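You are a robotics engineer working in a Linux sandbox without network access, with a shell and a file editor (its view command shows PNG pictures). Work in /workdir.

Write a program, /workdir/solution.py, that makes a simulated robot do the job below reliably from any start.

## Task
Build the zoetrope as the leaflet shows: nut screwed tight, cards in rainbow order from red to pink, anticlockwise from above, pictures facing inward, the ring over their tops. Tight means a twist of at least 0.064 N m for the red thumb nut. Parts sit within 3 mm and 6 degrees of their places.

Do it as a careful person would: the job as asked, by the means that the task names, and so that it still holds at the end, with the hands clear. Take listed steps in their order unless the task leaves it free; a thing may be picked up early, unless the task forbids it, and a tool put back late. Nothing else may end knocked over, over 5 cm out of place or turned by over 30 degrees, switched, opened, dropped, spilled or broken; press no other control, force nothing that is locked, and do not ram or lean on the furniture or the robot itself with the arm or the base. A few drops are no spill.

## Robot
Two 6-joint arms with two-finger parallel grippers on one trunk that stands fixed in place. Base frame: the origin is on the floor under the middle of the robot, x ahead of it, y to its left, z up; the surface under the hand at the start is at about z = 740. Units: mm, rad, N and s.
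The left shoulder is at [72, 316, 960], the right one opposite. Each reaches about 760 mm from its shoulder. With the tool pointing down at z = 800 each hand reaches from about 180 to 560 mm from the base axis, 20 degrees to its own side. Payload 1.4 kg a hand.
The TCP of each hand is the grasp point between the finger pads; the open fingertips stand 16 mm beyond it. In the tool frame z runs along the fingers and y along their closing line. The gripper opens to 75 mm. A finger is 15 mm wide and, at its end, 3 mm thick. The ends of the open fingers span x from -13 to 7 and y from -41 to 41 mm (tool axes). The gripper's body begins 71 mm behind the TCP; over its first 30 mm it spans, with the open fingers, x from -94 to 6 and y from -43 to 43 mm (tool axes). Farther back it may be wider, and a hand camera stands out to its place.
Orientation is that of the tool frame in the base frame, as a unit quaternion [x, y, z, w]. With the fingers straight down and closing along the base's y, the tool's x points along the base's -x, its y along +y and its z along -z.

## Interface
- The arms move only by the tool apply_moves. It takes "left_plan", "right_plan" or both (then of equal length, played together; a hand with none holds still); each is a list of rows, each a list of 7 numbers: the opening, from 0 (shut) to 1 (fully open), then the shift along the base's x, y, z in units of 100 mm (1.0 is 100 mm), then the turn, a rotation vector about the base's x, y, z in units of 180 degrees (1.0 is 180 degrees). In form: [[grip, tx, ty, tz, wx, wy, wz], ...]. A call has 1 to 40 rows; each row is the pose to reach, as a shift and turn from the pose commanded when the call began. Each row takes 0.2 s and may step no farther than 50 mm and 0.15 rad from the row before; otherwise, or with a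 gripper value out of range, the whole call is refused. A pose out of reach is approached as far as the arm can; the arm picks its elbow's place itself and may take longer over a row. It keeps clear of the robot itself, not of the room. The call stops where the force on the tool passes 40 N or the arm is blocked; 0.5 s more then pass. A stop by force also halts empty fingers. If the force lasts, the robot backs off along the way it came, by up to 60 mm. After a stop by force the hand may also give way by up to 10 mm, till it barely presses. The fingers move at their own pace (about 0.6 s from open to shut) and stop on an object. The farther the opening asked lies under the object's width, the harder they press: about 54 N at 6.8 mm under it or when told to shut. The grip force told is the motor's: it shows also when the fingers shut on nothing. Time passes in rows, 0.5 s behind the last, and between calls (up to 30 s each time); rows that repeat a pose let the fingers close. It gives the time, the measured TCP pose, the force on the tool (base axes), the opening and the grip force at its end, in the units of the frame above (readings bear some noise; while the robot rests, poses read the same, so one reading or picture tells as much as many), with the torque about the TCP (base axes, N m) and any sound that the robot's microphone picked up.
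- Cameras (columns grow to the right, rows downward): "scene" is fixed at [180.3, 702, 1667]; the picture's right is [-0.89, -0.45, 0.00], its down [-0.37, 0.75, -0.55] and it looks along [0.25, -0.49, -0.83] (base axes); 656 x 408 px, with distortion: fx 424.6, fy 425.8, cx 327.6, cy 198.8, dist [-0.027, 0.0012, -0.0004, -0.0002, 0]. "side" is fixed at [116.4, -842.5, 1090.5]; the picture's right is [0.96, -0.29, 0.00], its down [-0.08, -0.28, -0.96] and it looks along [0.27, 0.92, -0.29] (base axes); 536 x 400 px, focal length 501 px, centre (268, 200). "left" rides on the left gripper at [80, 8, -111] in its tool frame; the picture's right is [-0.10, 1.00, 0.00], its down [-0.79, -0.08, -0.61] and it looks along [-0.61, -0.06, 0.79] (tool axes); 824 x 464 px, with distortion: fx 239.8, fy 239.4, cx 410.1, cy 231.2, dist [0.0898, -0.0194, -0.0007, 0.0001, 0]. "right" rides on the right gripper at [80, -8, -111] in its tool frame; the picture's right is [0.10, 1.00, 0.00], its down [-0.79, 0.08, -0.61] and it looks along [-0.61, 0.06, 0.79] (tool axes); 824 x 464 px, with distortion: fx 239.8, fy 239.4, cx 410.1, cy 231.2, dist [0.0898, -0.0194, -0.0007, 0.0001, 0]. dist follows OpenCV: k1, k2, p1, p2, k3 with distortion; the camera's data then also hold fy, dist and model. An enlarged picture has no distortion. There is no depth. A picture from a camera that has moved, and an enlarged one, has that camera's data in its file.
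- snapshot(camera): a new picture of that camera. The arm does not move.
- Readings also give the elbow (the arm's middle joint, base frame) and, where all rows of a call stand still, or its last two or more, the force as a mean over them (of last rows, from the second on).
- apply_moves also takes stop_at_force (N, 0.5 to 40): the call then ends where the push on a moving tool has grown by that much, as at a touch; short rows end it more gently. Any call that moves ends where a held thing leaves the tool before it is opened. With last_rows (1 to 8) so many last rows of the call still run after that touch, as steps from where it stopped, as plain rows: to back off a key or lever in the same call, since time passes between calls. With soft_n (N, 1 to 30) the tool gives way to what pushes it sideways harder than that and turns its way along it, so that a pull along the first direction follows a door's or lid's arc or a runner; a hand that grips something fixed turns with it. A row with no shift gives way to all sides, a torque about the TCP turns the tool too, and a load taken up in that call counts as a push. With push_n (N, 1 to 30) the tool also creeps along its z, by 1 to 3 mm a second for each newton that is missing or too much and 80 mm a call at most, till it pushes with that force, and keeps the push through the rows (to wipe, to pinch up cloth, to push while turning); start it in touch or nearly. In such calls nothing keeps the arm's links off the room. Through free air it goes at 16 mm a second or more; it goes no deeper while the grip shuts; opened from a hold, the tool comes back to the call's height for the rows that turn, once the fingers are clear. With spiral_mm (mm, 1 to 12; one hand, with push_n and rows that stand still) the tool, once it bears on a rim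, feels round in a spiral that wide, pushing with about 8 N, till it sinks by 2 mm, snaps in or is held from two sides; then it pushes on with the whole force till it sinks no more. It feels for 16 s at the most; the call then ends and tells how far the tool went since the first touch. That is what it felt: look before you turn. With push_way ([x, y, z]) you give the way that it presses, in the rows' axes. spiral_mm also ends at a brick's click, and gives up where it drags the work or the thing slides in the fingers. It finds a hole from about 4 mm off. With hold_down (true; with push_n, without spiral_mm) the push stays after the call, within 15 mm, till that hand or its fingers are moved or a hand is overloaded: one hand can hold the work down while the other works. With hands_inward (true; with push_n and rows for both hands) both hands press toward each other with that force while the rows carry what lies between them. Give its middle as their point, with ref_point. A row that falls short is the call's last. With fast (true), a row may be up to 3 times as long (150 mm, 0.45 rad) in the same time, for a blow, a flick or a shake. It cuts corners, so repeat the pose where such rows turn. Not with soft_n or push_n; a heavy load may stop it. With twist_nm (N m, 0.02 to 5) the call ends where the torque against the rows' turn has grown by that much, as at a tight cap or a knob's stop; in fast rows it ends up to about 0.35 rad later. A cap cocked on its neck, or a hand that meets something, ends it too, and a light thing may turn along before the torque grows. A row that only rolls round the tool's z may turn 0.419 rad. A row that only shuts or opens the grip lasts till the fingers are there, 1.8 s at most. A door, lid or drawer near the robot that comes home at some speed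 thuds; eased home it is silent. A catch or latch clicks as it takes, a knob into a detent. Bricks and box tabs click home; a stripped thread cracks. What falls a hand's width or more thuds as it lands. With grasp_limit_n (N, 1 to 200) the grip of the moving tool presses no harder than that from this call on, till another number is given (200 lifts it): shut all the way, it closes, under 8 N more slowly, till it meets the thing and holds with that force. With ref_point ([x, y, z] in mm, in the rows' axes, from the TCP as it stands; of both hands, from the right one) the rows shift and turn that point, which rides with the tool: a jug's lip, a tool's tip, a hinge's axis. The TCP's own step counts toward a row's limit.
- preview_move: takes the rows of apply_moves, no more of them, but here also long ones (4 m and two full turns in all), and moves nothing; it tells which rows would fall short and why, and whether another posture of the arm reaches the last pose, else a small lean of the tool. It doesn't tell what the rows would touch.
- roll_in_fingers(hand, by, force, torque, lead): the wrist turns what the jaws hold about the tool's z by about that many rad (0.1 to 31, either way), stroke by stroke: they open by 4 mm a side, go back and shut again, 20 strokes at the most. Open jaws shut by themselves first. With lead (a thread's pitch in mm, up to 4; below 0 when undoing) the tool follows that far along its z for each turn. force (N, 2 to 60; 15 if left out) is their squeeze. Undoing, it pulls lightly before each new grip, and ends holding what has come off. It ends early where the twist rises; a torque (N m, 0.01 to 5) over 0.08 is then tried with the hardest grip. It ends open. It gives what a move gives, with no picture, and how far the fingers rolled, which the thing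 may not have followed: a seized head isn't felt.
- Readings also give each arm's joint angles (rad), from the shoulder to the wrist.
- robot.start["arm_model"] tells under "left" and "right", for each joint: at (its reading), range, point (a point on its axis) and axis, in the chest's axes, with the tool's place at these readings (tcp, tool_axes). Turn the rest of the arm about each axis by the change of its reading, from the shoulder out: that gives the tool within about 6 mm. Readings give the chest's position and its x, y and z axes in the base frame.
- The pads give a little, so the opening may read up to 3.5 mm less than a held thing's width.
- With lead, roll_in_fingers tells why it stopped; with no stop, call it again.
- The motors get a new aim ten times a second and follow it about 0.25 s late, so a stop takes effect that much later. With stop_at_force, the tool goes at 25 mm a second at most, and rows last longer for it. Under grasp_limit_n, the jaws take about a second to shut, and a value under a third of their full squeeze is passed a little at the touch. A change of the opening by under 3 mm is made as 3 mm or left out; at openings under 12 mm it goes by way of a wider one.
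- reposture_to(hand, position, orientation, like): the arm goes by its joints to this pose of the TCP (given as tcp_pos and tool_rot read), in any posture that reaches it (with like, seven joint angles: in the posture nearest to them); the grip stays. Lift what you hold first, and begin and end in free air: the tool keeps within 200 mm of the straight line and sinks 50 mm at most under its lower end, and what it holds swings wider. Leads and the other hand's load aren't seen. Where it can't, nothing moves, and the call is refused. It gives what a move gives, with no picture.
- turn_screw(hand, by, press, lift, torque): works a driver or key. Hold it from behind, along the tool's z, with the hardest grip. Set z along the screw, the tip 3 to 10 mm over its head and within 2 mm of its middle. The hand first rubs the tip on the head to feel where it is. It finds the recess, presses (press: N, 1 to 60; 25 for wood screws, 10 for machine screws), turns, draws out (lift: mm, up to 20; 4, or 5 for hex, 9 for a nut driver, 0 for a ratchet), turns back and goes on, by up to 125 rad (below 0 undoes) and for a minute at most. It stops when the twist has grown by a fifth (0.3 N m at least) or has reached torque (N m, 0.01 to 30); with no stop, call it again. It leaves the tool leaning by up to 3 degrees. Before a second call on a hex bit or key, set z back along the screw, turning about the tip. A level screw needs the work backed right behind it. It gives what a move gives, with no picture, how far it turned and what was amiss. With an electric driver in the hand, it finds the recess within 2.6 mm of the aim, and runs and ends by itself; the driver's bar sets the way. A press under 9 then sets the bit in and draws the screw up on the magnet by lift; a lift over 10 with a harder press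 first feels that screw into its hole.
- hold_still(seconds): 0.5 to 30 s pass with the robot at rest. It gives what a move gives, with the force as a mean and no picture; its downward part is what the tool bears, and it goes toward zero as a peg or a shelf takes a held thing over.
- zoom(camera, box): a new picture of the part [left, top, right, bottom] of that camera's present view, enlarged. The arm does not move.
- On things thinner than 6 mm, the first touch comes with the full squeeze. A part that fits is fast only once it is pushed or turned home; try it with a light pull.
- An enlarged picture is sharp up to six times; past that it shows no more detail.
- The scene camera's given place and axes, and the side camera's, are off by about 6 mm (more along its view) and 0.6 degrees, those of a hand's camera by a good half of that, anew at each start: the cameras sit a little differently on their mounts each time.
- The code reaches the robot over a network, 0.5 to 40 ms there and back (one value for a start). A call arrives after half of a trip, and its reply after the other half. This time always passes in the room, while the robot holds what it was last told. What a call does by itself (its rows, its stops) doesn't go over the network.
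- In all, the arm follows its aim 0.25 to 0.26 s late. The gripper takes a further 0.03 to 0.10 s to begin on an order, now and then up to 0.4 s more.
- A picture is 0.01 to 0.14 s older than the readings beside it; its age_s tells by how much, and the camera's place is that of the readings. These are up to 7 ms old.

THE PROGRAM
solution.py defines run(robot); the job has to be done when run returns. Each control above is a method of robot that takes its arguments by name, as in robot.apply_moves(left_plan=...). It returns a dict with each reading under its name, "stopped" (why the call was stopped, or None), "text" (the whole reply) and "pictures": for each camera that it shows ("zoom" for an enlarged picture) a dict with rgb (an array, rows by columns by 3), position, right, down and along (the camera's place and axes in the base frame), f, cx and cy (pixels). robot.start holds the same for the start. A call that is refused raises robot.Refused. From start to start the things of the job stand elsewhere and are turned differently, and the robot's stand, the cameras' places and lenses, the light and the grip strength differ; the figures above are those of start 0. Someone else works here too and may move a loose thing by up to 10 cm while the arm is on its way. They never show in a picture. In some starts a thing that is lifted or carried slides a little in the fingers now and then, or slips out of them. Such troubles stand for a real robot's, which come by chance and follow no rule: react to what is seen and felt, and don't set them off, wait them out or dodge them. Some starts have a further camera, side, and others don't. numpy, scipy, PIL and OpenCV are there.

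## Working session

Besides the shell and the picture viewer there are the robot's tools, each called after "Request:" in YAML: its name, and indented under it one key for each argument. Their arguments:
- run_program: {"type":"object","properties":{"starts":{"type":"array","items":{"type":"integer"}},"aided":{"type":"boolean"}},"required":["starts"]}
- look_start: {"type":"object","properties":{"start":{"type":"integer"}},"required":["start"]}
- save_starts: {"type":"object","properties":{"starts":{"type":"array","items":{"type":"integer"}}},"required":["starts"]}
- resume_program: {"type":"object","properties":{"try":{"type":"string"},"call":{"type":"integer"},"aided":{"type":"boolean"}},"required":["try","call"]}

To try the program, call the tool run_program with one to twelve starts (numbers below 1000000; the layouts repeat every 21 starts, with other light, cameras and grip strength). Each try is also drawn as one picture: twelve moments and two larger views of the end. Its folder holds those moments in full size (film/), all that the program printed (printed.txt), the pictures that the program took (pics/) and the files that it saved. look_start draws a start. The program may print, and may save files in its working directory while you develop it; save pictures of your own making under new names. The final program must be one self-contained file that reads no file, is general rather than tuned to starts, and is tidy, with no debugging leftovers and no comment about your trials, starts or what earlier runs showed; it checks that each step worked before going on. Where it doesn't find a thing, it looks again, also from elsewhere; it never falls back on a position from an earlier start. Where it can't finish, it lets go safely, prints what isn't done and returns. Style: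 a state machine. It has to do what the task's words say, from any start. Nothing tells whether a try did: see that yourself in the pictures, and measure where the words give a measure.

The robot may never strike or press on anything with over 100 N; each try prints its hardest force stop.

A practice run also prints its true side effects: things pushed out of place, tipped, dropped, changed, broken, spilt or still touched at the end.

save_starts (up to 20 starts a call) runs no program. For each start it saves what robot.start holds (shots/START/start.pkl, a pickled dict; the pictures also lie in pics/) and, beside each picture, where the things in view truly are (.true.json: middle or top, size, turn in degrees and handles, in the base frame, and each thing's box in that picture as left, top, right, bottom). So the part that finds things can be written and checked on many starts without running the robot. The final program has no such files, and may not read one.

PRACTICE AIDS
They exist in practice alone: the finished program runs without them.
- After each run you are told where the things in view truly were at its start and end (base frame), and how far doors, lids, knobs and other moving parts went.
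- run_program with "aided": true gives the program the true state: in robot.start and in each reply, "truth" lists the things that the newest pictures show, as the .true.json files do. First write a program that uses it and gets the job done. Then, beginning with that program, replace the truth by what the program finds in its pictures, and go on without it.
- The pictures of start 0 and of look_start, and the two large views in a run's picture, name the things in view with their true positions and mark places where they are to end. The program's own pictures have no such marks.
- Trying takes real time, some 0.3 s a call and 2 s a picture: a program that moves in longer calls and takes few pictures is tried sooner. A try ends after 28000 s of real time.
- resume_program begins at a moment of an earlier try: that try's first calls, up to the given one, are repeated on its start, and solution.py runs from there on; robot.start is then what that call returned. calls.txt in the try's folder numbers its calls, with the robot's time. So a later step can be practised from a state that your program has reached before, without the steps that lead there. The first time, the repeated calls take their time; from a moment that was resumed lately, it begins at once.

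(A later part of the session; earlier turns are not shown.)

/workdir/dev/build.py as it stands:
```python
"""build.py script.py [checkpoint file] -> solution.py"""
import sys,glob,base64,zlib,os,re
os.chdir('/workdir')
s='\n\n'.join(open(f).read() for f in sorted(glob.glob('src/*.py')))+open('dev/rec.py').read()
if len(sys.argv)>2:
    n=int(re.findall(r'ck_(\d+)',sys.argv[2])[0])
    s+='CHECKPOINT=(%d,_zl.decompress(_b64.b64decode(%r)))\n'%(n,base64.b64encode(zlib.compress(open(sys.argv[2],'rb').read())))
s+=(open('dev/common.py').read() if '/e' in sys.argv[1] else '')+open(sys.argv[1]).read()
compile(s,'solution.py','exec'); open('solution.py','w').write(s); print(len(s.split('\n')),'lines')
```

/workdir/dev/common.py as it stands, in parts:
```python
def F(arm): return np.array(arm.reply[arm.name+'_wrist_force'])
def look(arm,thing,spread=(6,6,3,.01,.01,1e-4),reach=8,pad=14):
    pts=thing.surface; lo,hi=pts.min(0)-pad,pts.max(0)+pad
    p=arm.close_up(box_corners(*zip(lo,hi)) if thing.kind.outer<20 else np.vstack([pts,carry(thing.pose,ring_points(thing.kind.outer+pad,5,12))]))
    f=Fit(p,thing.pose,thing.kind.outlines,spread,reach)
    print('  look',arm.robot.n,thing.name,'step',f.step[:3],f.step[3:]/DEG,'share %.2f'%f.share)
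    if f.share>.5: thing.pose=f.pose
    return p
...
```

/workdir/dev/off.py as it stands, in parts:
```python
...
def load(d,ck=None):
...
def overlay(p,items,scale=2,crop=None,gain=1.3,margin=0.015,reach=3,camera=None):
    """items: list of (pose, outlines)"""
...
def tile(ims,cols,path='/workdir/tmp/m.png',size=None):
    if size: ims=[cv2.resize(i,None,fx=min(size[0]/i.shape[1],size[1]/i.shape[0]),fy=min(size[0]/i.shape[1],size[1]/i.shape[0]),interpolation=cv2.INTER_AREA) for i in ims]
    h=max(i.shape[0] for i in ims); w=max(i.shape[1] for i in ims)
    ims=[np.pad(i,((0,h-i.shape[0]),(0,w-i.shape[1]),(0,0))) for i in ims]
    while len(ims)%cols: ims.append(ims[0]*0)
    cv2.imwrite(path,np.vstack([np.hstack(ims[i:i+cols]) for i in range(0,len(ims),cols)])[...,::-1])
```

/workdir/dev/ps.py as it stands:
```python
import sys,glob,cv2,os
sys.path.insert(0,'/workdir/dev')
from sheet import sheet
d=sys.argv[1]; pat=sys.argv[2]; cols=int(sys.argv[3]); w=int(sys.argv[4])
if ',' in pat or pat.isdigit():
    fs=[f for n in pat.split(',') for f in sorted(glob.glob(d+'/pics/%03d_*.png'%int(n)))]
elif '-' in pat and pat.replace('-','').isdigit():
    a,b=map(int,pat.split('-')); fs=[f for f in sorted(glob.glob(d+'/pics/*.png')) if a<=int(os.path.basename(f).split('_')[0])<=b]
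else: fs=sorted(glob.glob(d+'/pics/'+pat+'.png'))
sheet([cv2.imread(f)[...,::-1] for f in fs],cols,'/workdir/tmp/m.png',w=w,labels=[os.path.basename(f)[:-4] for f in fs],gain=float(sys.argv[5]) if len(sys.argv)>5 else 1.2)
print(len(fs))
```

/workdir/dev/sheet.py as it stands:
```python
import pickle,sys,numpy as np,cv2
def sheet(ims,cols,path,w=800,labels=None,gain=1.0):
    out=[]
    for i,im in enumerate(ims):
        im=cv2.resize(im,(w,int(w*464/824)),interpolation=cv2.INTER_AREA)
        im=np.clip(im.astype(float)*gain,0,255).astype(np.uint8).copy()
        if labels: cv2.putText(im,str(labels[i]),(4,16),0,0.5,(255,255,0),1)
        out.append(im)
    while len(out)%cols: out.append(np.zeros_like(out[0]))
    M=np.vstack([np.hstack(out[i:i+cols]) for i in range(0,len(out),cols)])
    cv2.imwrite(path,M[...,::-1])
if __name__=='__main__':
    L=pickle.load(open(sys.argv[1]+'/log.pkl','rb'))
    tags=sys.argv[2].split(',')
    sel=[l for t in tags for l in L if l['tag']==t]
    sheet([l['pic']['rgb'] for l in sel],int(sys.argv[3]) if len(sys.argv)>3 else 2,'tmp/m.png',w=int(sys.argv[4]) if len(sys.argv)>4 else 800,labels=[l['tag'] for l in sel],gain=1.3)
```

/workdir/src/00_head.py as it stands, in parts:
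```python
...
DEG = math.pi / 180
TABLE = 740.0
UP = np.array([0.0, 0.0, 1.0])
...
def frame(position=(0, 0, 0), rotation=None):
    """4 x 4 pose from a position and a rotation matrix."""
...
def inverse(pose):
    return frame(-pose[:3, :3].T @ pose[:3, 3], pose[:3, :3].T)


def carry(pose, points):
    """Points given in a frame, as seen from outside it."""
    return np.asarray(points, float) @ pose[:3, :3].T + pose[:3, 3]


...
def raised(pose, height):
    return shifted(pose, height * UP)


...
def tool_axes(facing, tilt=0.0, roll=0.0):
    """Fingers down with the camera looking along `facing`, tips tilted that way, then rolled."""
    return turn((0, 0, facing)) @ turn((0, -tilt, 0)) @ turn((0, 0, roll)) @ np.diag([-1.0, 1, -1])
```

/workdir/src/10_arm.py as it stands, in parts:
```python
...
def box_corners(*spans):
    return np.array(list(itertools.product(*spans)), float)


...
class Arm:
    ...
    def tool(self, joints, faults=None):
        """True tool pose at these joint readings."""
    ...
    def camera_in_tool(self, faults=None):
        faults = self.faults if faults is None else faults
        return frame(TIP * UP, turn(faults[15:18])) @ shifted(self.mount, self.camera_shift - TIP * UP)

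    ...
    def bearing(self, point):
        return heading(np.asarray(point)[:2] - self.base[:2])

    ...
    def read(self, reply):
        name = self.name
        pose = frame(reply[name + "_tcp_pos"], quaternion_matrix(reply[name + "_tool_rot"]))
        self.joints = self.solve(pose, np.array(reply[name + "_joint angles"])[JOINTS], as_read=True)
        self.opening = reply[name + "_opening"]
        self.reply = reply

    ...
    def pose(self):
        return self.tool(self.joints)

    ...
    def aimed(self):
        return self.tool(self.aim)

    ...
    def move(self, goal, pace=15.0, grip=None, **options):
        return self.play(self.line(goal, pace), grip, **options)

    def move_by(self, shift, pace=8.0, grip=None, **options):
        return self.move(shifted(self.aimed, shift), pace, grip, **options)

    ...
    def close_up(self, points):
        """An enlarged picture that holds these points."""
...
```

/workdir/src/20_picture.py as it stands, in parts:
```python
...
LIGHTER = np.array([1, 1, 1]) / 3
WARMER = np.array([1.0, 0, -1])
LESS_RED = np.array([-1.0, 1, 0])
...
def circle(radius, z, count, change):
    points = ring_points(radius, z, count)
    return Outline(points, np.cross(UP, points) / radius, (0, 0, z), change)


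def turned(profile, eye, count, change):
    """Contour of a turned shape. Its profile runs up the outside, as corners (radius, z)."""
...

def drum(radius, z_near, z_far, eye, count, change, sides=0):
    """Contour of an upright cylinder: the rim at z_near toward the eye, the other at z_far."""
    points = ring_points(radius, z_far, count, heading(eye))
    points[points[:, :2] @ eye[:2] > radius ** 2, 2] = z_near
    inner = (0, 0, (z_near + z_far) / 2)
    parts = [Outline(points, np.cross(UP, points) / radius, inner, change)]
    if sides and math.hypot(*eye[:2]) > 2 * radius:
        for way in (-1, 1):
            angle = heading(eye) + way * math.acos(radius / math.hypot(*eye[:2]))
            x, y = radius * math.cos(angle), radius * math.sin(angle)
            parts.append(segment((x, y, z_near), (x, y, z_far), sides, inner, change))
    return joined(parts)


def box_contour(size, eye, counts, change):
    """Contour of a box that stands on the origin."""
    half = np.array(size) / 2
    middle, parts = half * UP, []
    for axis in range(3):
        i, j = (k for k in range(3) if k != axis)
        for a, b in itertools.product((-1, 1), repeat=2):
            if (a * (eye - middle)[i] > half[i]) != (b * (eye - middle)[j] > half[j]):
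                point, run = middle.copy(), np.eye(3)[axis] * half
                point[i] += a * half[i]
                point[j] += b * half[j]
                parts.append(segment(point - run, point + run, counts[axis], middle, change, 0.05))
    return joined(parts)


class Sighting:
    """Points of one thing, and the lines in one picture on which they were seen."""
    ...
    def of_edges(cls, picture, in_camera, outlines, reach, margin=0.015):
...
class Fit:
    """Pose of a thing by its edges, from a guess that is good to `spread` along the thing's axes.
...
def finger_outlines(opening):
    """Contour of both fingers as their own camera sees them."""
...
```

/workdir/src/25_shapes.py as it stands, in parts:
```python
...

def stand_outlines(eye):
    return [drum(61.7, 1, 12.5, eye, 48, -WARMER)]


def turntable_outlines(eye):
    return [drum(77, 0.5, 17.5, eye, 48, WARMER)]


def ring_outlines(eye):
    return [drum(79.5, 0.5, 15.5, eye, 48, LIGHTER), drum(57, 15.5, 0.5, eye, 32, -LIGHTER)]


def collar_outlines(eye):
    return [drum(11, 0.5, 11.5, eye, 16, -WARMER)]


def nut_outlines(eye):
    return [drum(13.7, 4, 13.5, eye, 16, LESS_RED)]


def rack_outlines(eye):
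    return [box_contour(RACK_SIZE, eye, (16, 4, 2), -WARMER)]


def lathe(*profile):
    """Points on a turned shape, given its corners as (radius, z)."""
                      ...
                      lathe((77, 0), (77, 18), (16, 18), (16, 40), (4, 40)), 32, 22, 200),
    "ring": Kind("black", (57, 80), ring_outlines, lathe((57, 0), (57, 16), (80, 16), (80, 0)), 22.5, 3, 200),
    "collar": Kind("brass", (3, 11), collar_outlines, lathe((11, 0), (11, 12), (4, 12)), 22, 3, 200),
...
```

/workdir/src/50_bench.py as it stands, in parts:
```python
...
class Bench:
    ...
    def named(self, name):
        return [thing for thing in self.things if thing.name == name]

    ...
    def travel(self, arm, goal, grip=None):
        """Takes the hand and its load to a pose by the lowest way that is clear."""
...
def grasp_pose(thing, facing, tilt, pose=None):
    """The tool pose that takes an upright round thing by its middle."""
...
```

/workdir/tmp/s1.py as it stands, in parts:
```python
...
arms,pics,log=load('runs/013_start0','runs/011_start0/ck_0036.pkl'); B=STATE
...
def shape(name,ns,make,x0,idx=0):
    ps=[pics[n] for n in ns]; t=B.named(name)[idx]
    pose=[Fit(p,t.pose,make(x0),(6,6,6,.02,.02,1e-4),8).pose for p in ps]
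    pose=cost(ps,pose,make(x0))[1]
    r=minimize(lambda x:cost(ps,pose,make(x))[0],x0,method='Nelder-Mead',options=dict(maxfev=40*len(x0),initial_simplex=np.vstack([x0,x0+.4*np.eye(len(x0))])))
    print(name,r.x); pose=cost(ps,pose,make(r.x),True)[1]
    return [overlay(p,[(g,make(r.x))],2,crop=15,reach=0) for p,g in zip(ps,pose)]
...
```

View /workdir/tmp/m.png

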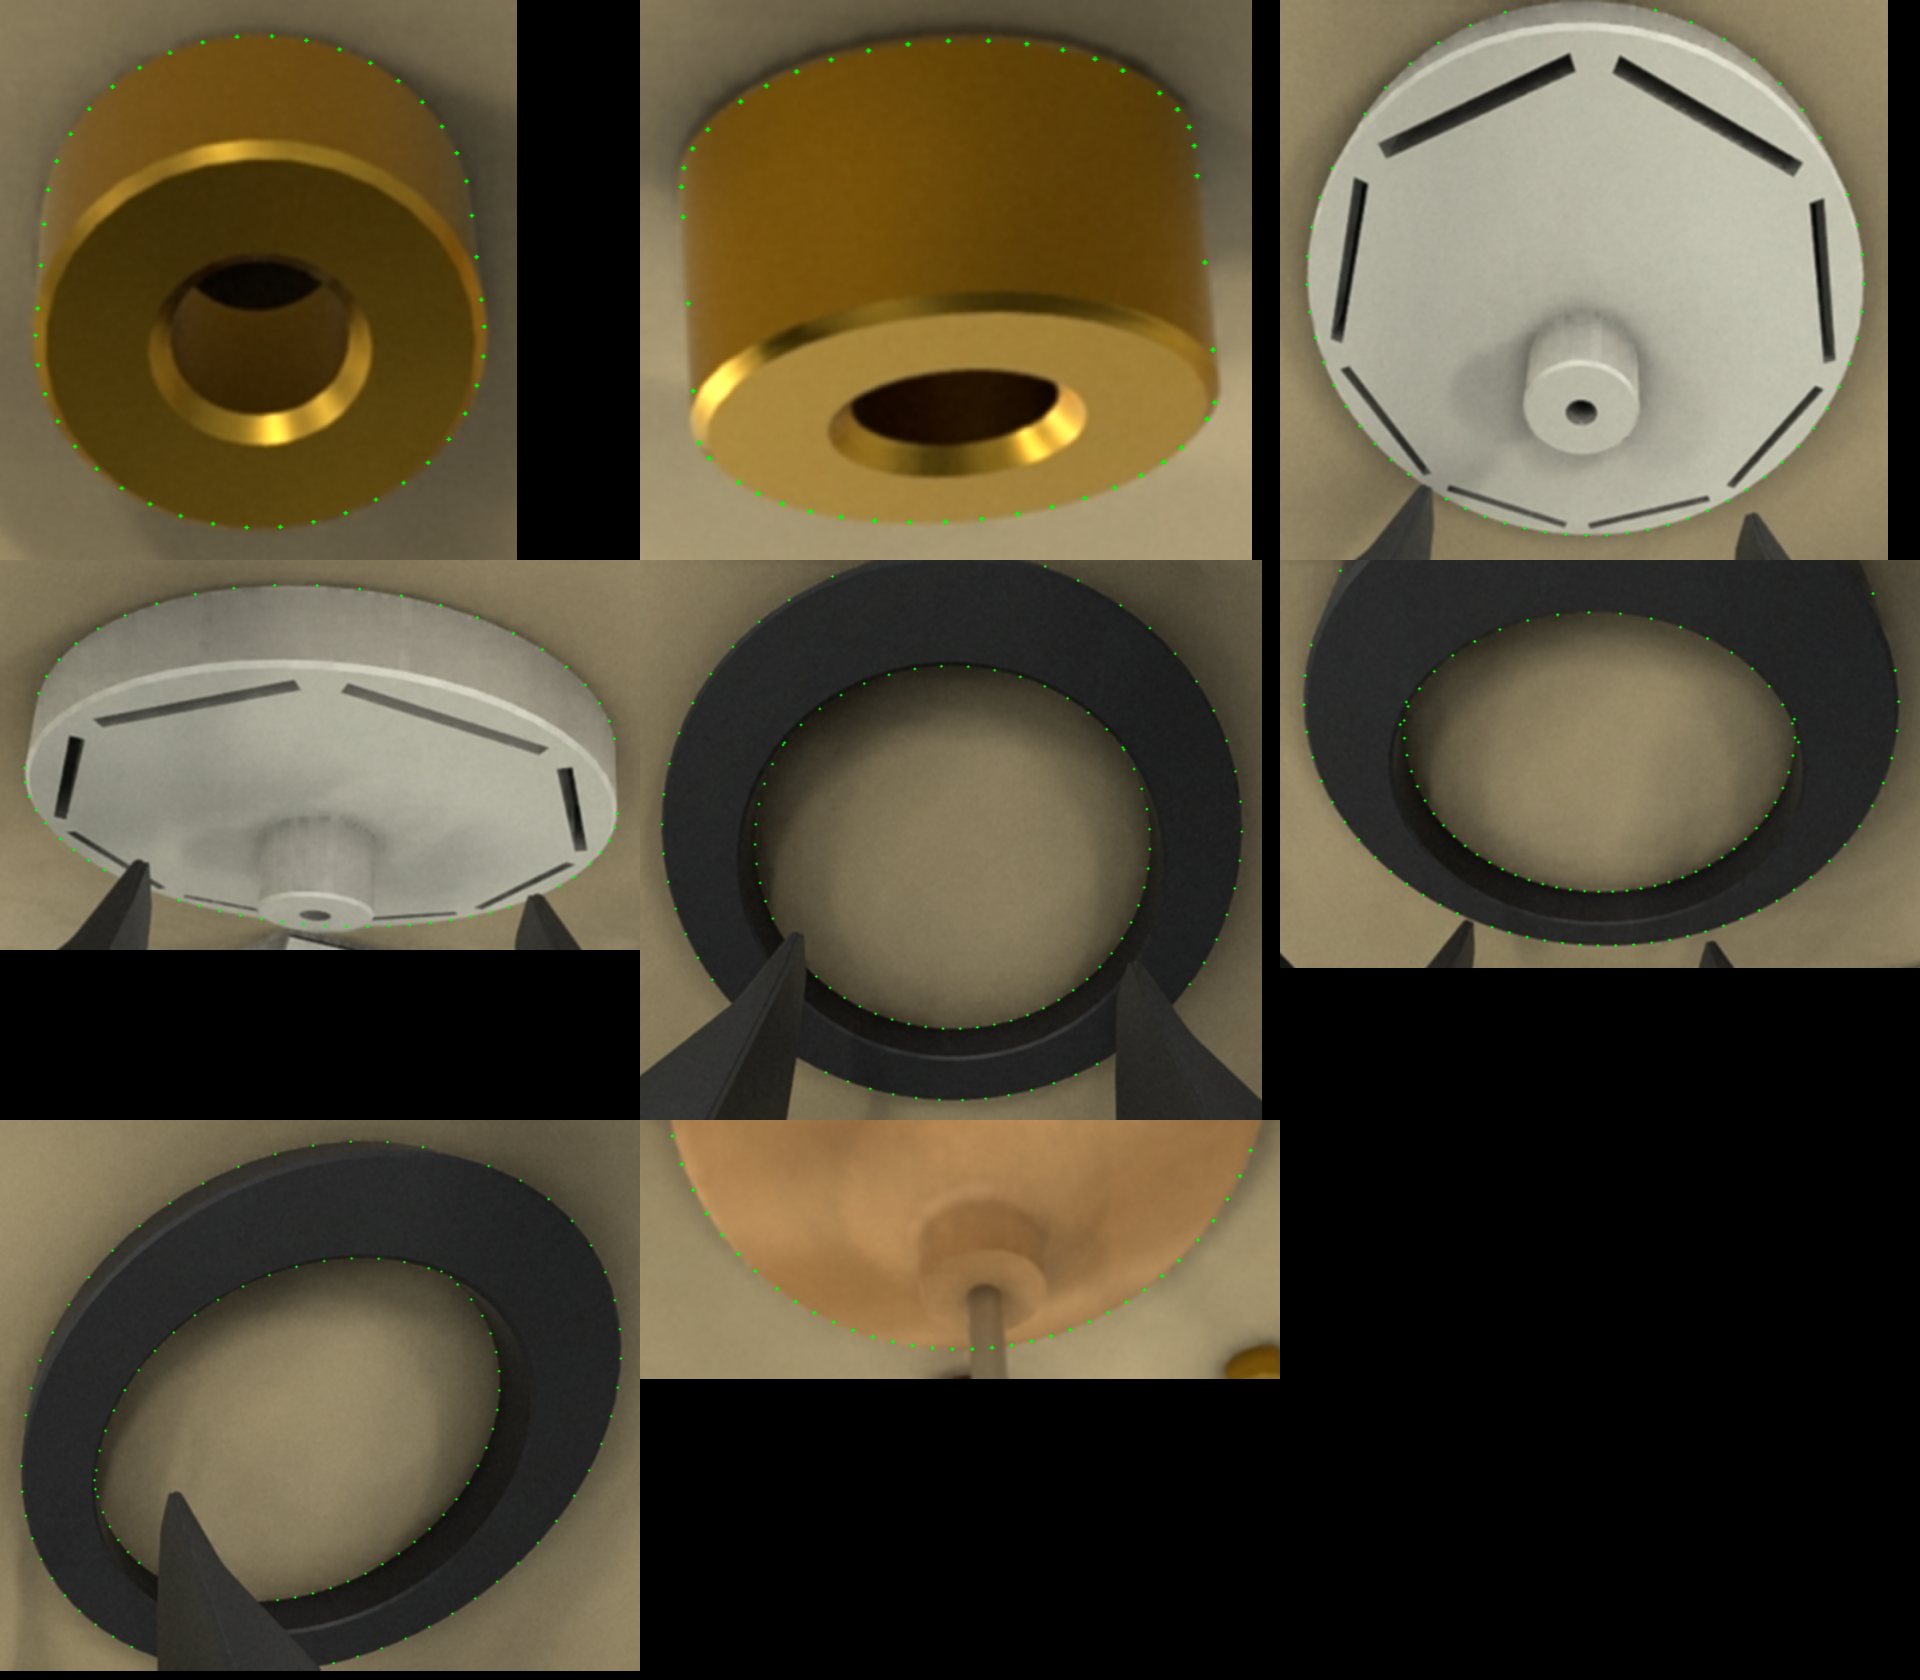

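```bash
cd /workdir && cat > tmp/s2.py <<'E'
exec(open('/workdir/tmp/s1.py').read().split("if __name__")[0])
ims=[]
ims+=shape('nut',[49],lambda x:lambda e:[turned([(0,4.01),(x[0]-.01,4),(x[0],4.01),(x[0],14-x[1]),(x[0]-x[2],14),(0,14)],e,60,LESS_RED),turned([(0,0),(x[3]-.01,0),(x[3],.01),(x[3],4)],e,24,LESS_RED)],np.array([13.6,1.5,1.2,9]))
ring=lambda e:[turned([(68,0),(79,0),(79.5,.5),(79.5,15),(78.5,16),(59.5,16),(58.6,15.1),(58.6,.1),(58.7,0),(68,0)],e,60,LIGHTER)]
t=B.named('ring')[0]
for n in(61,68,75):
    p=pics[n]; g=t.pose if n==61 else p.tool@hold
    f=Fit(p,g,ring,(6,6,6,.03,.03,1e-4),8); h=inverse(p.tool)@f.pose
    print(n,'pose',f.pose[:3,3],'in tool',h[:3,3],h[:3,2]/DEG,f.share,'tool',p.tool[:3,3])
    if n==61:
        for i,(name,kw,rep) in enumerate(log):
            if name=='apply_moves' and 61<i+37<68:
                arms['right'].read(rep); print('   ',i+37,arms['right'].pose[:3,3],rep['right_wrist_force'],rep['right_opening'])
                if i+37==66: hold=inverse(arms['right'].pose)@f.pose
        print(hold[:3,3])
    ims.append(overlay(p,[(f.pose,ring),(p.tool,finger_outlines(p.opening))],2,margin=None,reach=0))
tile(ims,2,size=(950,560))
E
python3 tmp/s2.py
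```

```text
nut [14.87  1.23  1.    8.84]
   pic 49 pos [547.25 165.14 729.72] tilt [-0.41  1.03] rms 0.81 share 0.86
61 pose [ 372.35 -280.63  740.02] in tool [-4.63 66.61 59.91] [ -0.58   0.32 -57.29] 0.9903846153846154 tool [ 367.3  -347.27  799.87]
    62 [ 372.51 -348.24  758.93] [-0.1, 0.0, 1.2] 44.9
    63 [ 372.49 -349.11  758.89] [0.1, 0.5, 5.0] 44.9
    64 [ 372.49 -348.63  758.76] [2.8, 0.2, 6.0] 44.9
    65 [ 372.28 -349.4   758.55] [4.3, 0.8, 9.6] 44.9
    66 [ 371.6  -350.32  758.11] [-1.2, 0.4, 8.1] 21.1
    67 [ 368.9  -349.74  784.42] [1.2, -0.6, -3.7] 21.1
[-0.84 69.81 17.63]
68 pose [ 375.37 -280.89  767.21] in tool [-6.86 69.06 16.98] [ -0.79  -1.03 -57.28] 0.9879518072289156 tool [ 368.73 -349.87  784.6 ]
75 pose [ 457.08 -531.02  968.59] in tool [-6.76 69.09 17.04] [ -0.79  -1.09 -57.28] 0.963855421686747 tool [ 386.4  -528.1   978.87]
```

View /workdir/tmp/m.png

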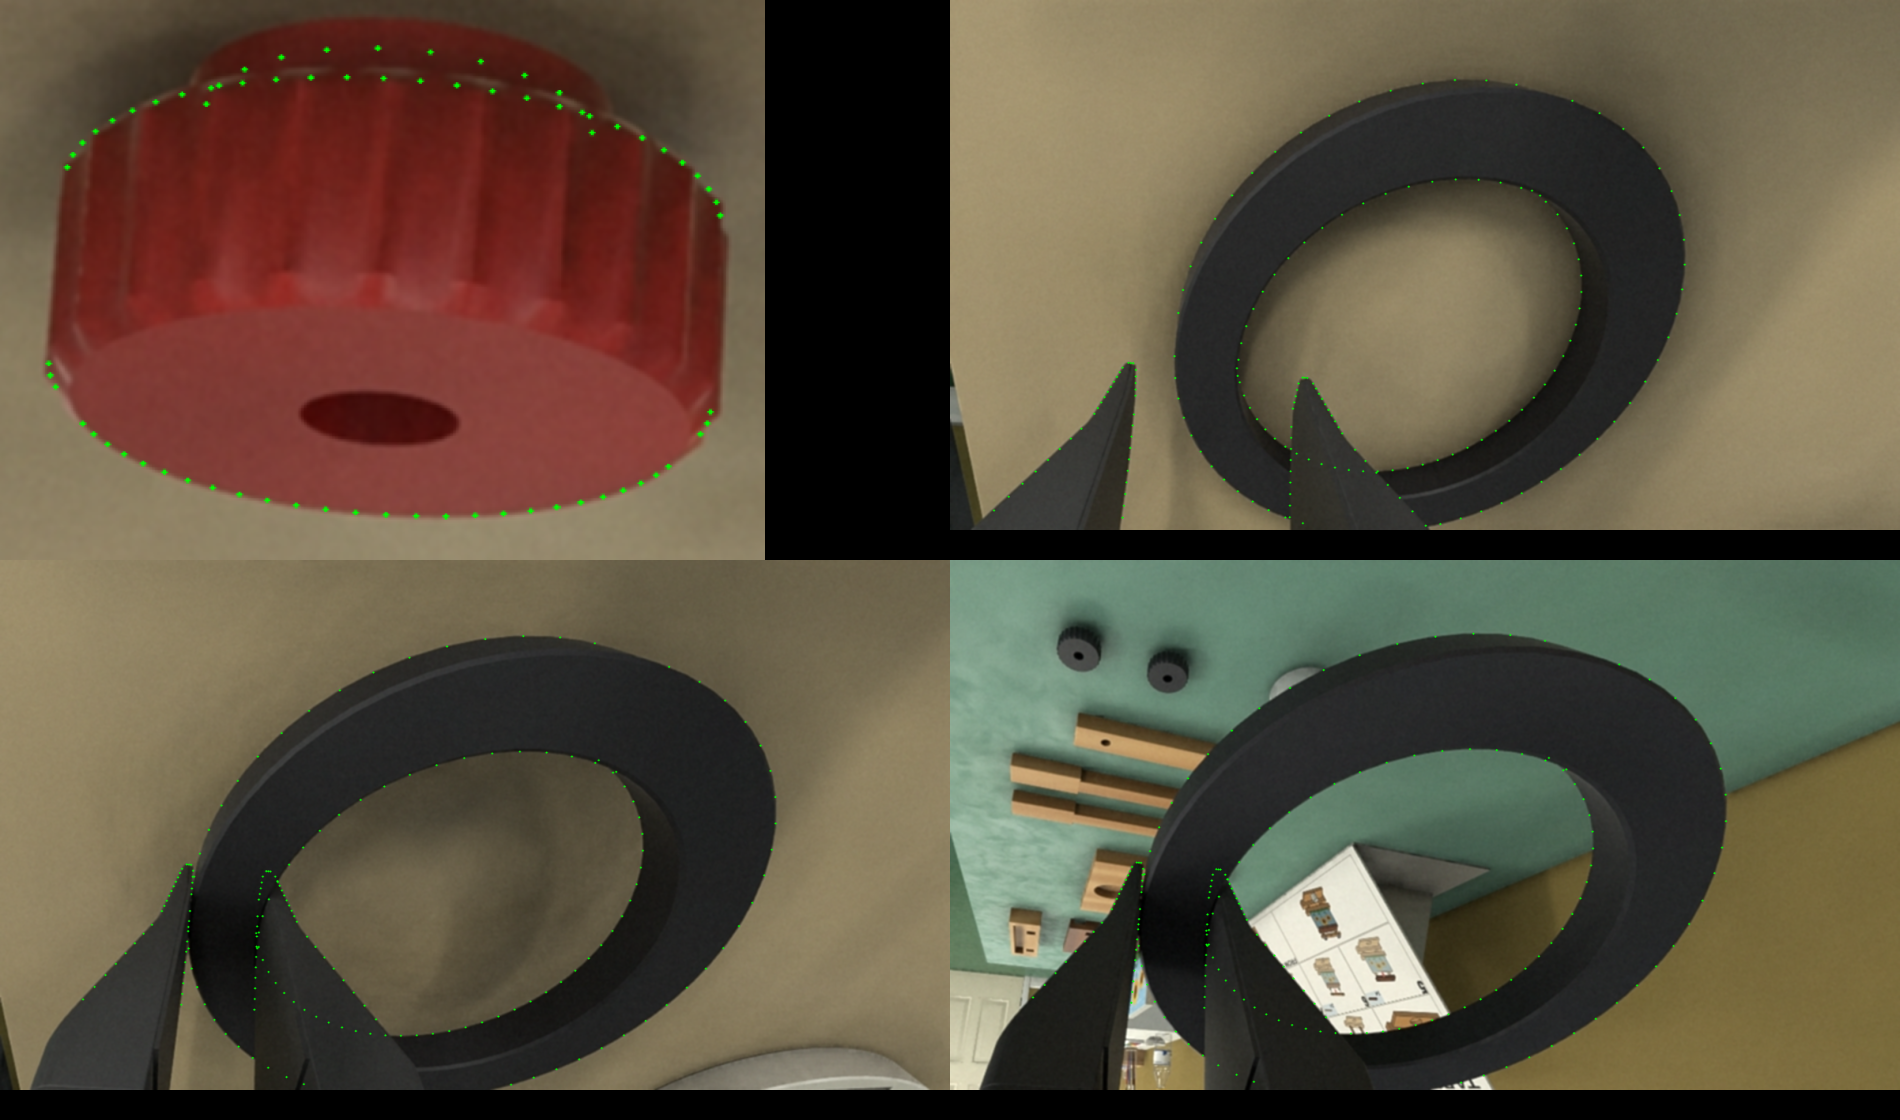

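```bash
cd /workdir && python3 - <<'E'
s=open('src/25_shapes.py').read()
old=s[s.index("def stand_outlines"):s.index("def rack_outlines")]
new='''def stand_outlines(eye):
    return [turned([(0, 0), (60.8, 0), (62, 1.2), (62, 12.4), (60.8, 13.6), (14, 28)], eye, 48, -WARMER)]


def turntable_outlines(eye):
    return [turned([(0, 0), (76, 0), (77, 1), (77, 16.8), (75.9, 17.9), (0, 17.9)], eye, 48, WARMER)]


def ring_outlines(eye):
    return [turned([(68, 0), (79, 0), (79.5, 0.5), (79.5, 15), (78.5, 16), (59.5, 16), (58.6, 15.1), (58.6, 0),
                    (68, 0)], eye, 48, LIGHTER)]


def collar_outlines(eye):
    return [turned([(0, 0), (10.1, 0), (10.75, 0.65), (10.75, 11.35), (10.1, 12), (0, 12)], eye, 24, -WARMER)]


def nut_outlines(eye):
    return [turned([(0, 4), (13.7, 4), (13.7, 12.9), (12.85, 14), (0, 14)], eye, 32, LESS_RED)]


'''
s=s.replace(old,new)
s=s.replace('(57, 80), ring_outlines, lathe((57, 0), (57, 16), (80, 16), (80, 0)), 22.5','(58, 80), ring_outlines, lathe((58, 0), (58, 16), (80, 16), (80, 0)), 21')
open('src/25_shapes.py','w').write(s)
s=open('src/20_picture.py').read()
s=s.replace(s[s.index("def drum("):s.index("def box_contour")],"")
open('src/20_picture.py','w').write(s)
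E
python3 tmp/o4.py runs/009_start{0,3,13} | grep -v fingers
cat > dev/e9.py <<'E'
def main(robot,B):
    L,R=B.arms
    stand=B.named('stand')[0]; nut=B.named('nut')[0]; t=B.named('turntable')[0]
    spot=np.array([420,60,TABLE])
    B.travel(R,frame((385,-90,778),tool_axes(78*DEG,38*DEG)),75); R.parked=True
    B.travel(L,frame(spot+75*UP,tool_axes(-10*DEG)),30); L.parked=True
    look(L,t,(6,6,3,.02,.02,1e-4)); look(L,stand,(6,6,3,.02,.02,1e-4)); print(t.place,stand.place)
    L.move(frame(spot+24*UP,tool_axes(-10*DEG)))
    for i in range(14):
        L.move_by(-UP); a=L.pose[2,3]; f=F(L)
        print(i,'aim %.2f read %.2f'%(L.aimed[2,3],a),f)
        if i in(2,5,7,9,13):
            R.close_up(carry(L.pose,box_corners((-8,8),(-18,18),(10,20))))
            r=robot.hold_still(seconds=2); L.read(r); print('     rest %.2f'%L.pose[2,3],F(L))
    for i in range(8):
        L.move_by(UP); print(i,'aim %.2f read %.2f'%(L.aimed[2,3],L.pose[2,3]),F(L))
    L.move_by(30*UP); R.parked=False;L.parked=False
    G=grasp_pose(nut,L.bearing(nut.place),10*DEG); B.travel(L,raised(G,35),50); look(L,nut,(6,6,3,.02,.02,1e-4)); L.close_up(stand.surface)
    L.move(raised(G,12)); look(L,nut,(6,6,3,.02,.02,1e-4)); print(nut.place)
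E
python3 dev/build.py dev/e9.py runs/011_start0/ck_0036.pkl
```

```text
runs/009_start0 8.0s {'stand': [5.8], 'turntable': [5.3], 'ring': [4.8], 'nut': [9.2], 'collar': [6.7, 6.6], 'hits': array([367., 370., 635., 239., 173., 177., 185., 122.])} [np.float32(0.98), np.float32(0.84)]
   stand [-3.6 -5.6] | turntable [-10.6  -7.3] | ring [-12.4  -5.9] | nut [-5.4 -7.7] | collar [-3.1 -7.4] | collar [-5.7 -2.8] | rack [ 0.8 -7.7] yaw -1.6 | rack [ 0.8 -2.1] yaw -1.4
   med miss 0.38 px, strays rms [0.47 0.26 0.39 0.07 0.12 0.12]
    left [ 0.4 -0.   0.1 -0.2 -0.1 -1.   0.1  0.   0.4 -0.  -0.3 -0.2  0.6  0.5  0.4  0.1 -0.4  0.  -0.5  0.6 -0.2]
    right [ 0.   0.3 -0.4  1.2  1.  -1.1 -0.2  0.1  0.1 -0.8 -0.6  0.  -0.5  0.8  1.   0.  -0.2 -0.2  0.7 -0.  -0.8]
runs/009_start3 7.7s {'stand': [6.1], 'turntable': [8.1], 'ring': [5.6], 'nut': [8.6], 'collar': [5.9, 5.1], 'hits': array([435., 320., 694., 252., 137., 101., 209., 230.])} [np.float32(1.12), np.float32(1.0)]
   stand [11.9 -4. ] | turntable [11.3 -4.1] | ring [ 6.7 -5.7] | nut [14.4 -4.6] | collar [15.6 -6. ] | collar [12.6 -5.6] | rack [15.9 -0.8] yaw -1.5 | rack [16.7 -2.9] yaw -1.3
   med miss 0.40 px, strays rms [0.39 0.22 0.47 0.05 0.09 0.09]
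    left [ 0.2  0.2 -0.8 -1.5 -0.3 -2.9 -0.2 -0.1  0.  -0.  -0.4 -0.1  0.   0.3  0.3  0.1  1.1  0.4  0.   0.4 -0. ]
    right [-0.4  0.5 -0.6 -0.2 -0.5 -1.3  0.3  0.3 -0.3 -0.3 -1.3 -0.2 -0.8  0.3  0.1 -0.4  0.1 -0.2  0.8 -0.2 -0.1]
runs/009_start13 7.4s {'stand': [6.2], 'turntable': [8.6], 'ring': [6.5], 'nut': [4.5], 'collar': [7.7, 4.6], 'hits': array([408., 305., 741., 139., 146., 130., 235., 182.])} [np.float32(1.03), np.float32(0.94)]
   stand [-3.7 11.2] | turntable [1.8 6.2] | ring [5.4 7.5] | nut [-8.1  8.3] | collar [-3.3  7.8] | collar [-6.5  6.3] | rack [-8.4  9.3] yaw 0.7 | rack [-10.4  11.6] yaw 1.0
   med miss 0.38 px, strays rms [0.32 0.24 0.38 0.08 0.09 0.09]
    left [-0.3  0.5  0.   0.8  0.5  0.9  0.2  0.2  1.  -0.5 -0.4  0.1  0.2  0.5  0.6 -0.1  0.3 -0.3  0.1  0.5 -0.2]
    right [ 0.5  0.3 -0.4 -0.4  0.5  0.2 -0.2  0.1  1.3 -0.4 -0.   0.3 -0.1  0.5  0.3  0.  -0.8  0.1  1.4 -0.2  0. ]
1156 lines
```

Request:
resume_program:
  try: "runs/011_start0"
  call: 36

```text
start 0: the program ran to its end; ended at 99 s after 44 calls; force stops 0; side effects: none; picture: runs/014_start0/film.png
truly, at the start (base frame, mm): spindle stand middle [438.0, 203.0, 797.0], turned 95.0 degrees; brass collar middle [349.0, 91.0, 746.0], turned 175.0 degrees; brass collar middle [573.0, 270.0, 746.0], turned 45.0 degrees; slotted turntable middle [531.0, -40.0, 760.0], turned -79.0 degrees; red picture card middle [380.0, 351.0, 788.0], turned 106.0 degrees; orange picture card middle [533.0, 417.0, 788.0], turned 98.0 degrees; yellow picture card middle [344.0, 478.0, 788.0], turned 106.0 degrees; green picture card middle [516.0, 547.0, 788.0], turned 98.0 degrees; teal picture card middle [542.0, 351.0, 788.0], turned 98.0 degrees; blue picture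 card middle [326.0, 541.0, 788.0], turned 106.0 degrees; purple picture card middle [524.0, 482.0, 788.0], turned 98.0 degrees; pink picture card middle [362.0, 414.0, 788.0], turned 106.0 degrees; black rim ring middle [381.0, -277.0, 748.0], turned 42.0 degrees; red thumb nut middle [542.0, 161.0, 747.0], turned 49.0 degrees; card rack middle [355.0, 446.0, 749.0], turned -74.0 degrees; card rack middle [530.0, 450.0, 749.0], turned -82.0 degrees
truly, at the end (base frame, mm): spindle stand middle [438.0, 203.0, 797.0], turned 95.0 degrees; brass collar middle [349.0, 91.0, 746.0], turned 175.0 degrees; brass collar middle [573.0, 270.0, 746.0], turned 45.0 degrees; slotted turntable middle [531.0, -40.0, 760.0], turned -79.0 degrees; red picture card middle [380.0, 351.0, 788.0], turned 106.0 degrees; orange picture card middle [533.0, 417.0, 788.0], turned 98.0 degrees; yellow picture card middle [344.0, 478.0, 788.0], turned 106.0 degrees; green picture card middle [516.0, 547.0, 788.0], turned 98.0 degrees; teal picture card middle [542.0, 351.0, 788.0], turned 98.0 degrees; blue picture card middle [326.0, 541.0, 788.0], turned 106.0 degrees; purple picture card middle [524.0, 482.0, 788.0], turned 98.0 degrees; pink picture card middle [362.0, 414.0, 788.0], turned 106.0 degrees; black rim ring middle [381.0, -277.0, 748.0], turned 42.0 degrees; red thumb nut middle [542.0, 161.0, 747.0], turned 49.0 degrees; leaflet middle [742.0, 237.0, 873.0], turned -88.0 degrees; card rack middle [530.0, 450.0, 749.0], turned -82.0 degrees
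  look 39 turntable step [ 0.14 -0.61 -1.28] [0.16 0.73 0.  ] share 1.00
  look 40 stand step [ 2.3   0.49 -2.74] [ 1.29 -0.53  0.  ] share 0.94
[520.13 -44.75 738.72] [434.46 198.2  737.26]
0 aim 763.00 read 763.38 [-0.6  0.   0.6]
1 aim 762.00 read 762.29 [-3.3  2.9  0.3]
2 aim 761.01 read 761.09 [-0.8  0.1  0.6]
     rest 761.09 [-1.   0.9  1. ]
3 aim 760.01 read 760.98 [-0.3 -0.5  1. ]
4 aim 759.01 read 758.99 [ 1.  -0.6  0. ]
5 aim 758.01 read 758.00 [ 6.8 -3.9 -3.2]
     rest 757.61 [ 2.5 -1.3 -0.5]
6 aim 757.02 read 757.80 [-1.5  1.6  0.3]
7 aim 756.02 read 757.30 [ 2.7 -1.1  1.2]
     rest 757.11 [ 0.3 -0.7  0.2]
8 aim 755.02 read 756.81 [-3.5  1.9  1.1]
9 aim 754.02 read 755.51 [-3.4  1.8  0.4]
     rest 755.51 [-2.5  2.   0.4]
10 aim 753.03 read 754.31 [-3.7  3.   1.5]
11 aim 752.03 read 754.01 [-2.   0.8  6.1]
12 aim 751.03 read 753.61 [-2.2  1.7  6.4]
13 aim 750.03 read 753.71 [-2.1  2.   6.2]
     rest 753.71 [-1.1  1.8  6.2]
0 aim 751.03 read 753.71 [-2.   2.   6.7]
1 aim 752.03 read 754.01 [ 2.4 -1.2  4. ]
2 aim 753.03 read 754.60 [ 4.  -2.4  3. ]
3 aim 754.02 read 754.70 [ 4.4 -2.9  2.1]
4 aim 755.02 read 754.90 [-1.5  2.3  0.3]
5 aim 756.02 read 755.20 [ 1.9 -1.1 -0.2]
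6 aim 757.02 read 755.80 [-2.2  1.4 -0.6]
7 aim 758.02 read 755.80 [-0.5  0.4 -0.6]
  look 77 nut step [ 3.58 -1.01 -5.01] [ 0.5   0.14 -0.  ] share 0.72
  look 80 nut step [1.11 0.44 0.2 ] [0.62 0.05 0.  ] share 0.81
[539.4  154.74 735.18]
```

```bash
cd /workdir && cat > tmp/s3.py <<'E'
exec(open('/workdir/dev/off.py').read())
for d in('013','014'):
    arms,pics,log=load('runs/%s_start0'%d,'runs/011_start0/ck_0036.pkl'); B=STATE
    for n,p in pics.items():
        f=Fit(p,np.eye(4),finger_outlines(p.opening),[3.]*3+[1e-4]*3,2,None,p.arm.camera_in_tool())
        sg=Sighting.of_edges(p,inverse(p.arm.camera_in_tool())@f.pose,finger_outlines(p.opening),3,None)
        if sg.expected>25: print(d,n,p.arm.name,p.opening,f.pose[:3,3],round(f.share,2),sg.expected)
E
python3 tmp/s3.py; python3 dev/ps.py runs/014_start0 '*zoom' 4 480 1.4
```

```text
013 46 left 75.1 [-0.04 -0.07 -0.15] 0.96 72
013 49 right 75.1 [0.05 0.05 0.11] 0.93 29
013 51 right 75.1 [ 0.02  0.05 -0.02] 1.0 72
013 54 right 75.1 [0.01 0.01 0.03] 0.99 69
013 55 right 75.1 [0.05 0.05 0.11] 0.93 29
013 57 right 75.1 [ 0.03 -0.02  0.22] 0.53 72
013 59 right 75.1 [ 0.02  0.04 -0.22] 1.0 72
013 61 right 44.9 [ 0.28 -0.04 -0.44] 0.84 70
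013 68 right 21.1 [ 0.1  -0.08  0.12] 0.68 72
013 75 right 21.1 [-0.02 -0.06  0.31] 0.72 72
014 39 left 30.3 [ 0.28 -0.1   0.12] 1.0 40
014 40 left 30.3 [ 0.35 -0.06 -0.68] 0.99 67
014 45 right 75.1 [0.1  0.04 0.14] 0.97 40
014 50 right 75.1 [0.08 0.03 0.15] 0.97 39
014 54 right 75.1 [0.1  0.03 0.13] 0.97 40
014 58 right 75.1 [0.09 0.03 0.16] 0.97 38
014 64 right 75.1 [0.09 0.03 0.15] 0.97 38
014 77 left 50.3 [ 0.27 -0.07 -0.32] 0.95 41
014 78 left 50.3 [ 0.27 -0.08 -0.67] 1.0 72
014 80 left 50.3 [ 0.23 -0.09 -0.2 ] 0.97 58
11
```

View /workdir/tmp/m.png

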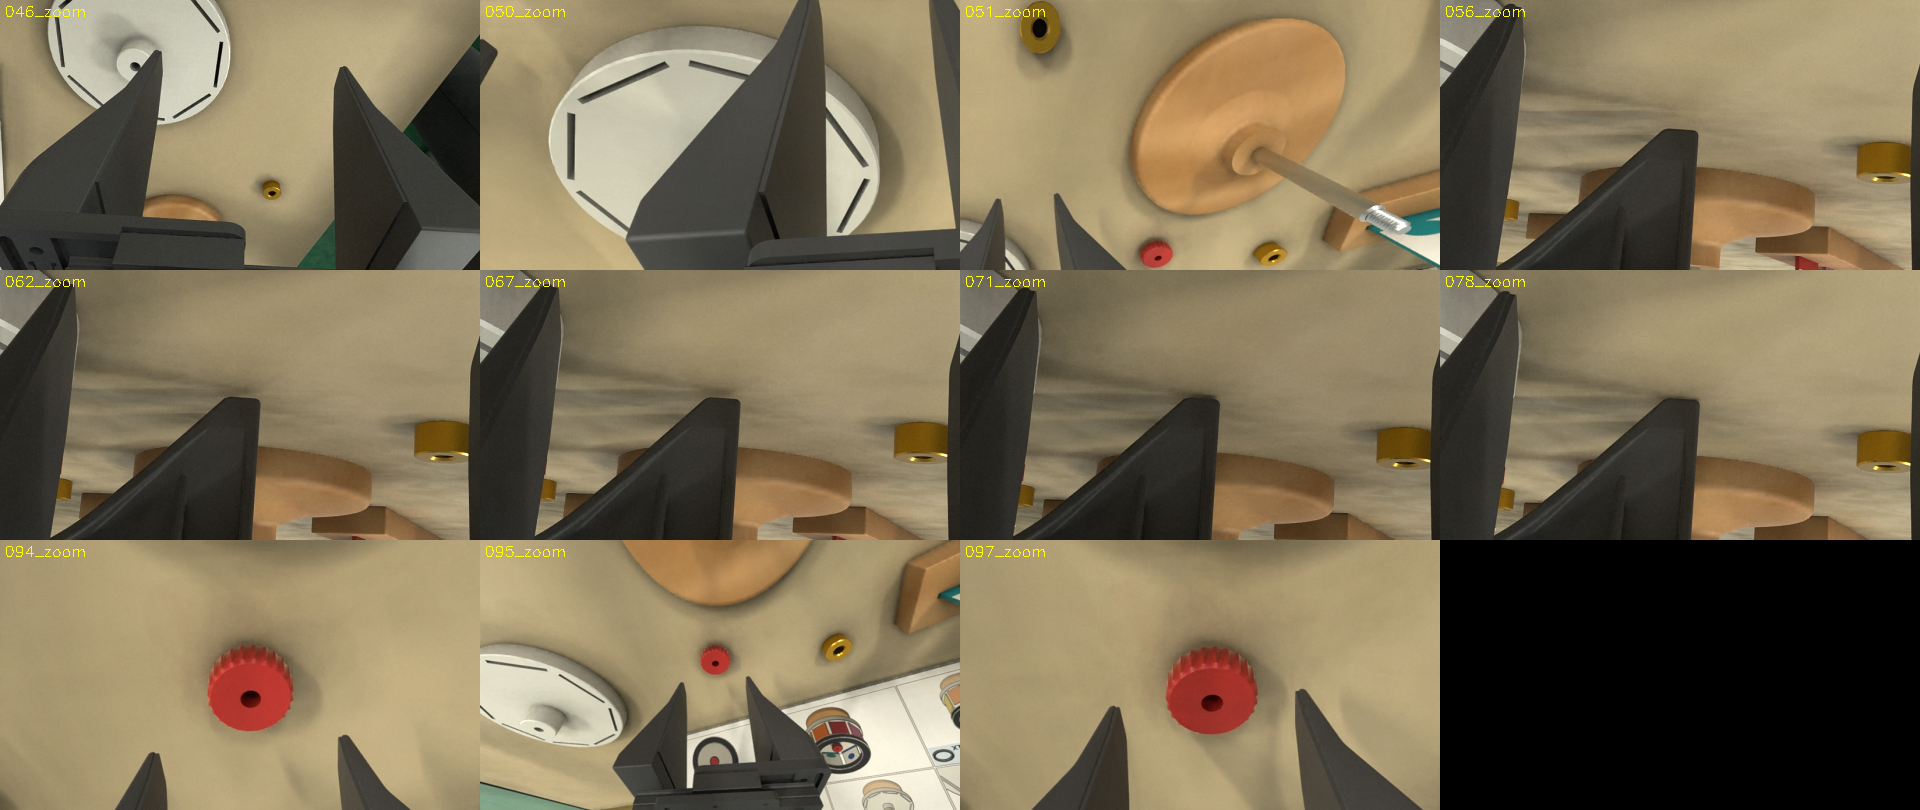

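```bash
cd /workdir && cat > tmp/s4.py <<'E'
exec(open('/workdir/dev/off.py').read())
arms,pics,log=load('runs/014_start0','runs/011_start0/ck_0036.pkl'); B=STATE
p=pics[78]
for t in B.things[:6]:
    try:
        f=Fit(p,t.pose,t.kind.outlines,(6,6,6,.003,.003,1e-4),6); print(t.name,f.pose[:3,3],f.share)
    except Exception as e: pass
nut=B.named('nut')[0]; ims=[]
for R in(13.7,13.5,13.3):
    ol=lambda e:[turned([(0, 4), (R, 4), (R, 12.9), (R-.85, 14), (0, 14)], e, 48, LESS_RED),circle(3.2,14,12,LIGHTER)]
    for n in(77,78,80):
        f=Fit(pics[n],nut.pose,ol,(6,6,6,.003,.003,1e-4),6); print(R,n,f.pose[:3,3],round(f.share,2))
        if R==13.5: ims.append(overlay(pics[n],[(f.pose,ol)],4,crop=8,reach=3))
arms,pics,log=load('runs/013_start0','runs/011_start0/ck_0036.pkl')
for R in(13.7,13.5,13.3):
    ol=lambda e:[turned([(0, 4), (R, 4), (R, 12.9), (R-.85, 14), (0, 14)], e, 48, LESS_RED),circle(3.2,14,12,LIGHTER)]
    f=Fit(pics[49],nut.pose,ol,(6,6,6,.003,.003,1e-4),6); print(R,f.pose[:3,3],round(f.share,2))
c=B.named('collar')[1]; print(Fit(pics[49],c.pose,c.kind.outlines,(6,6,6,.003,.003,1e-4),6).pose[:3,3])
tile(ims,3,size=(600,600))
E
python3 tmp/s4.py
```

```text
stand [434.15 197.78 737.23] 1.0
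turntable [521.95 -43.3  738.79] 1.0
ring [ 368.86 -279.21  740.  ] 0.0
nut [540.66 153.57 731.89] 0.96875
collar [341.72  89.3  740.  ] 0.0
collar [572.28 264.53 734.29] 1.0
13.7 77 [538.72 154.1  734.39] 0.88
13.7 78 [540.45 153.68 732.12] 0.97
13.7 80 [539.74 154.52 734.79] 0.88
13.5 77 [537.51 154.55 736.29] 0.88
13.5 78 [539.28 154.09 733.96] 0.97
13.5 80 [538.54 154.96 736.35] 0.88
13.3 77 [536.37 154.97 738.09] 0.87
13.3 78 [538.12 154.5  735.81] 0.97
13.3 80 [537.35 155.37 737.9 ] 0.88
13.7 [542.55 160.27 732.31] 0.95
13.5 [542.02 159.54 732.65] 0.93
13.3 [541.13 158.54 733.16] 0.93
[572.3  265.75 733.07]
```

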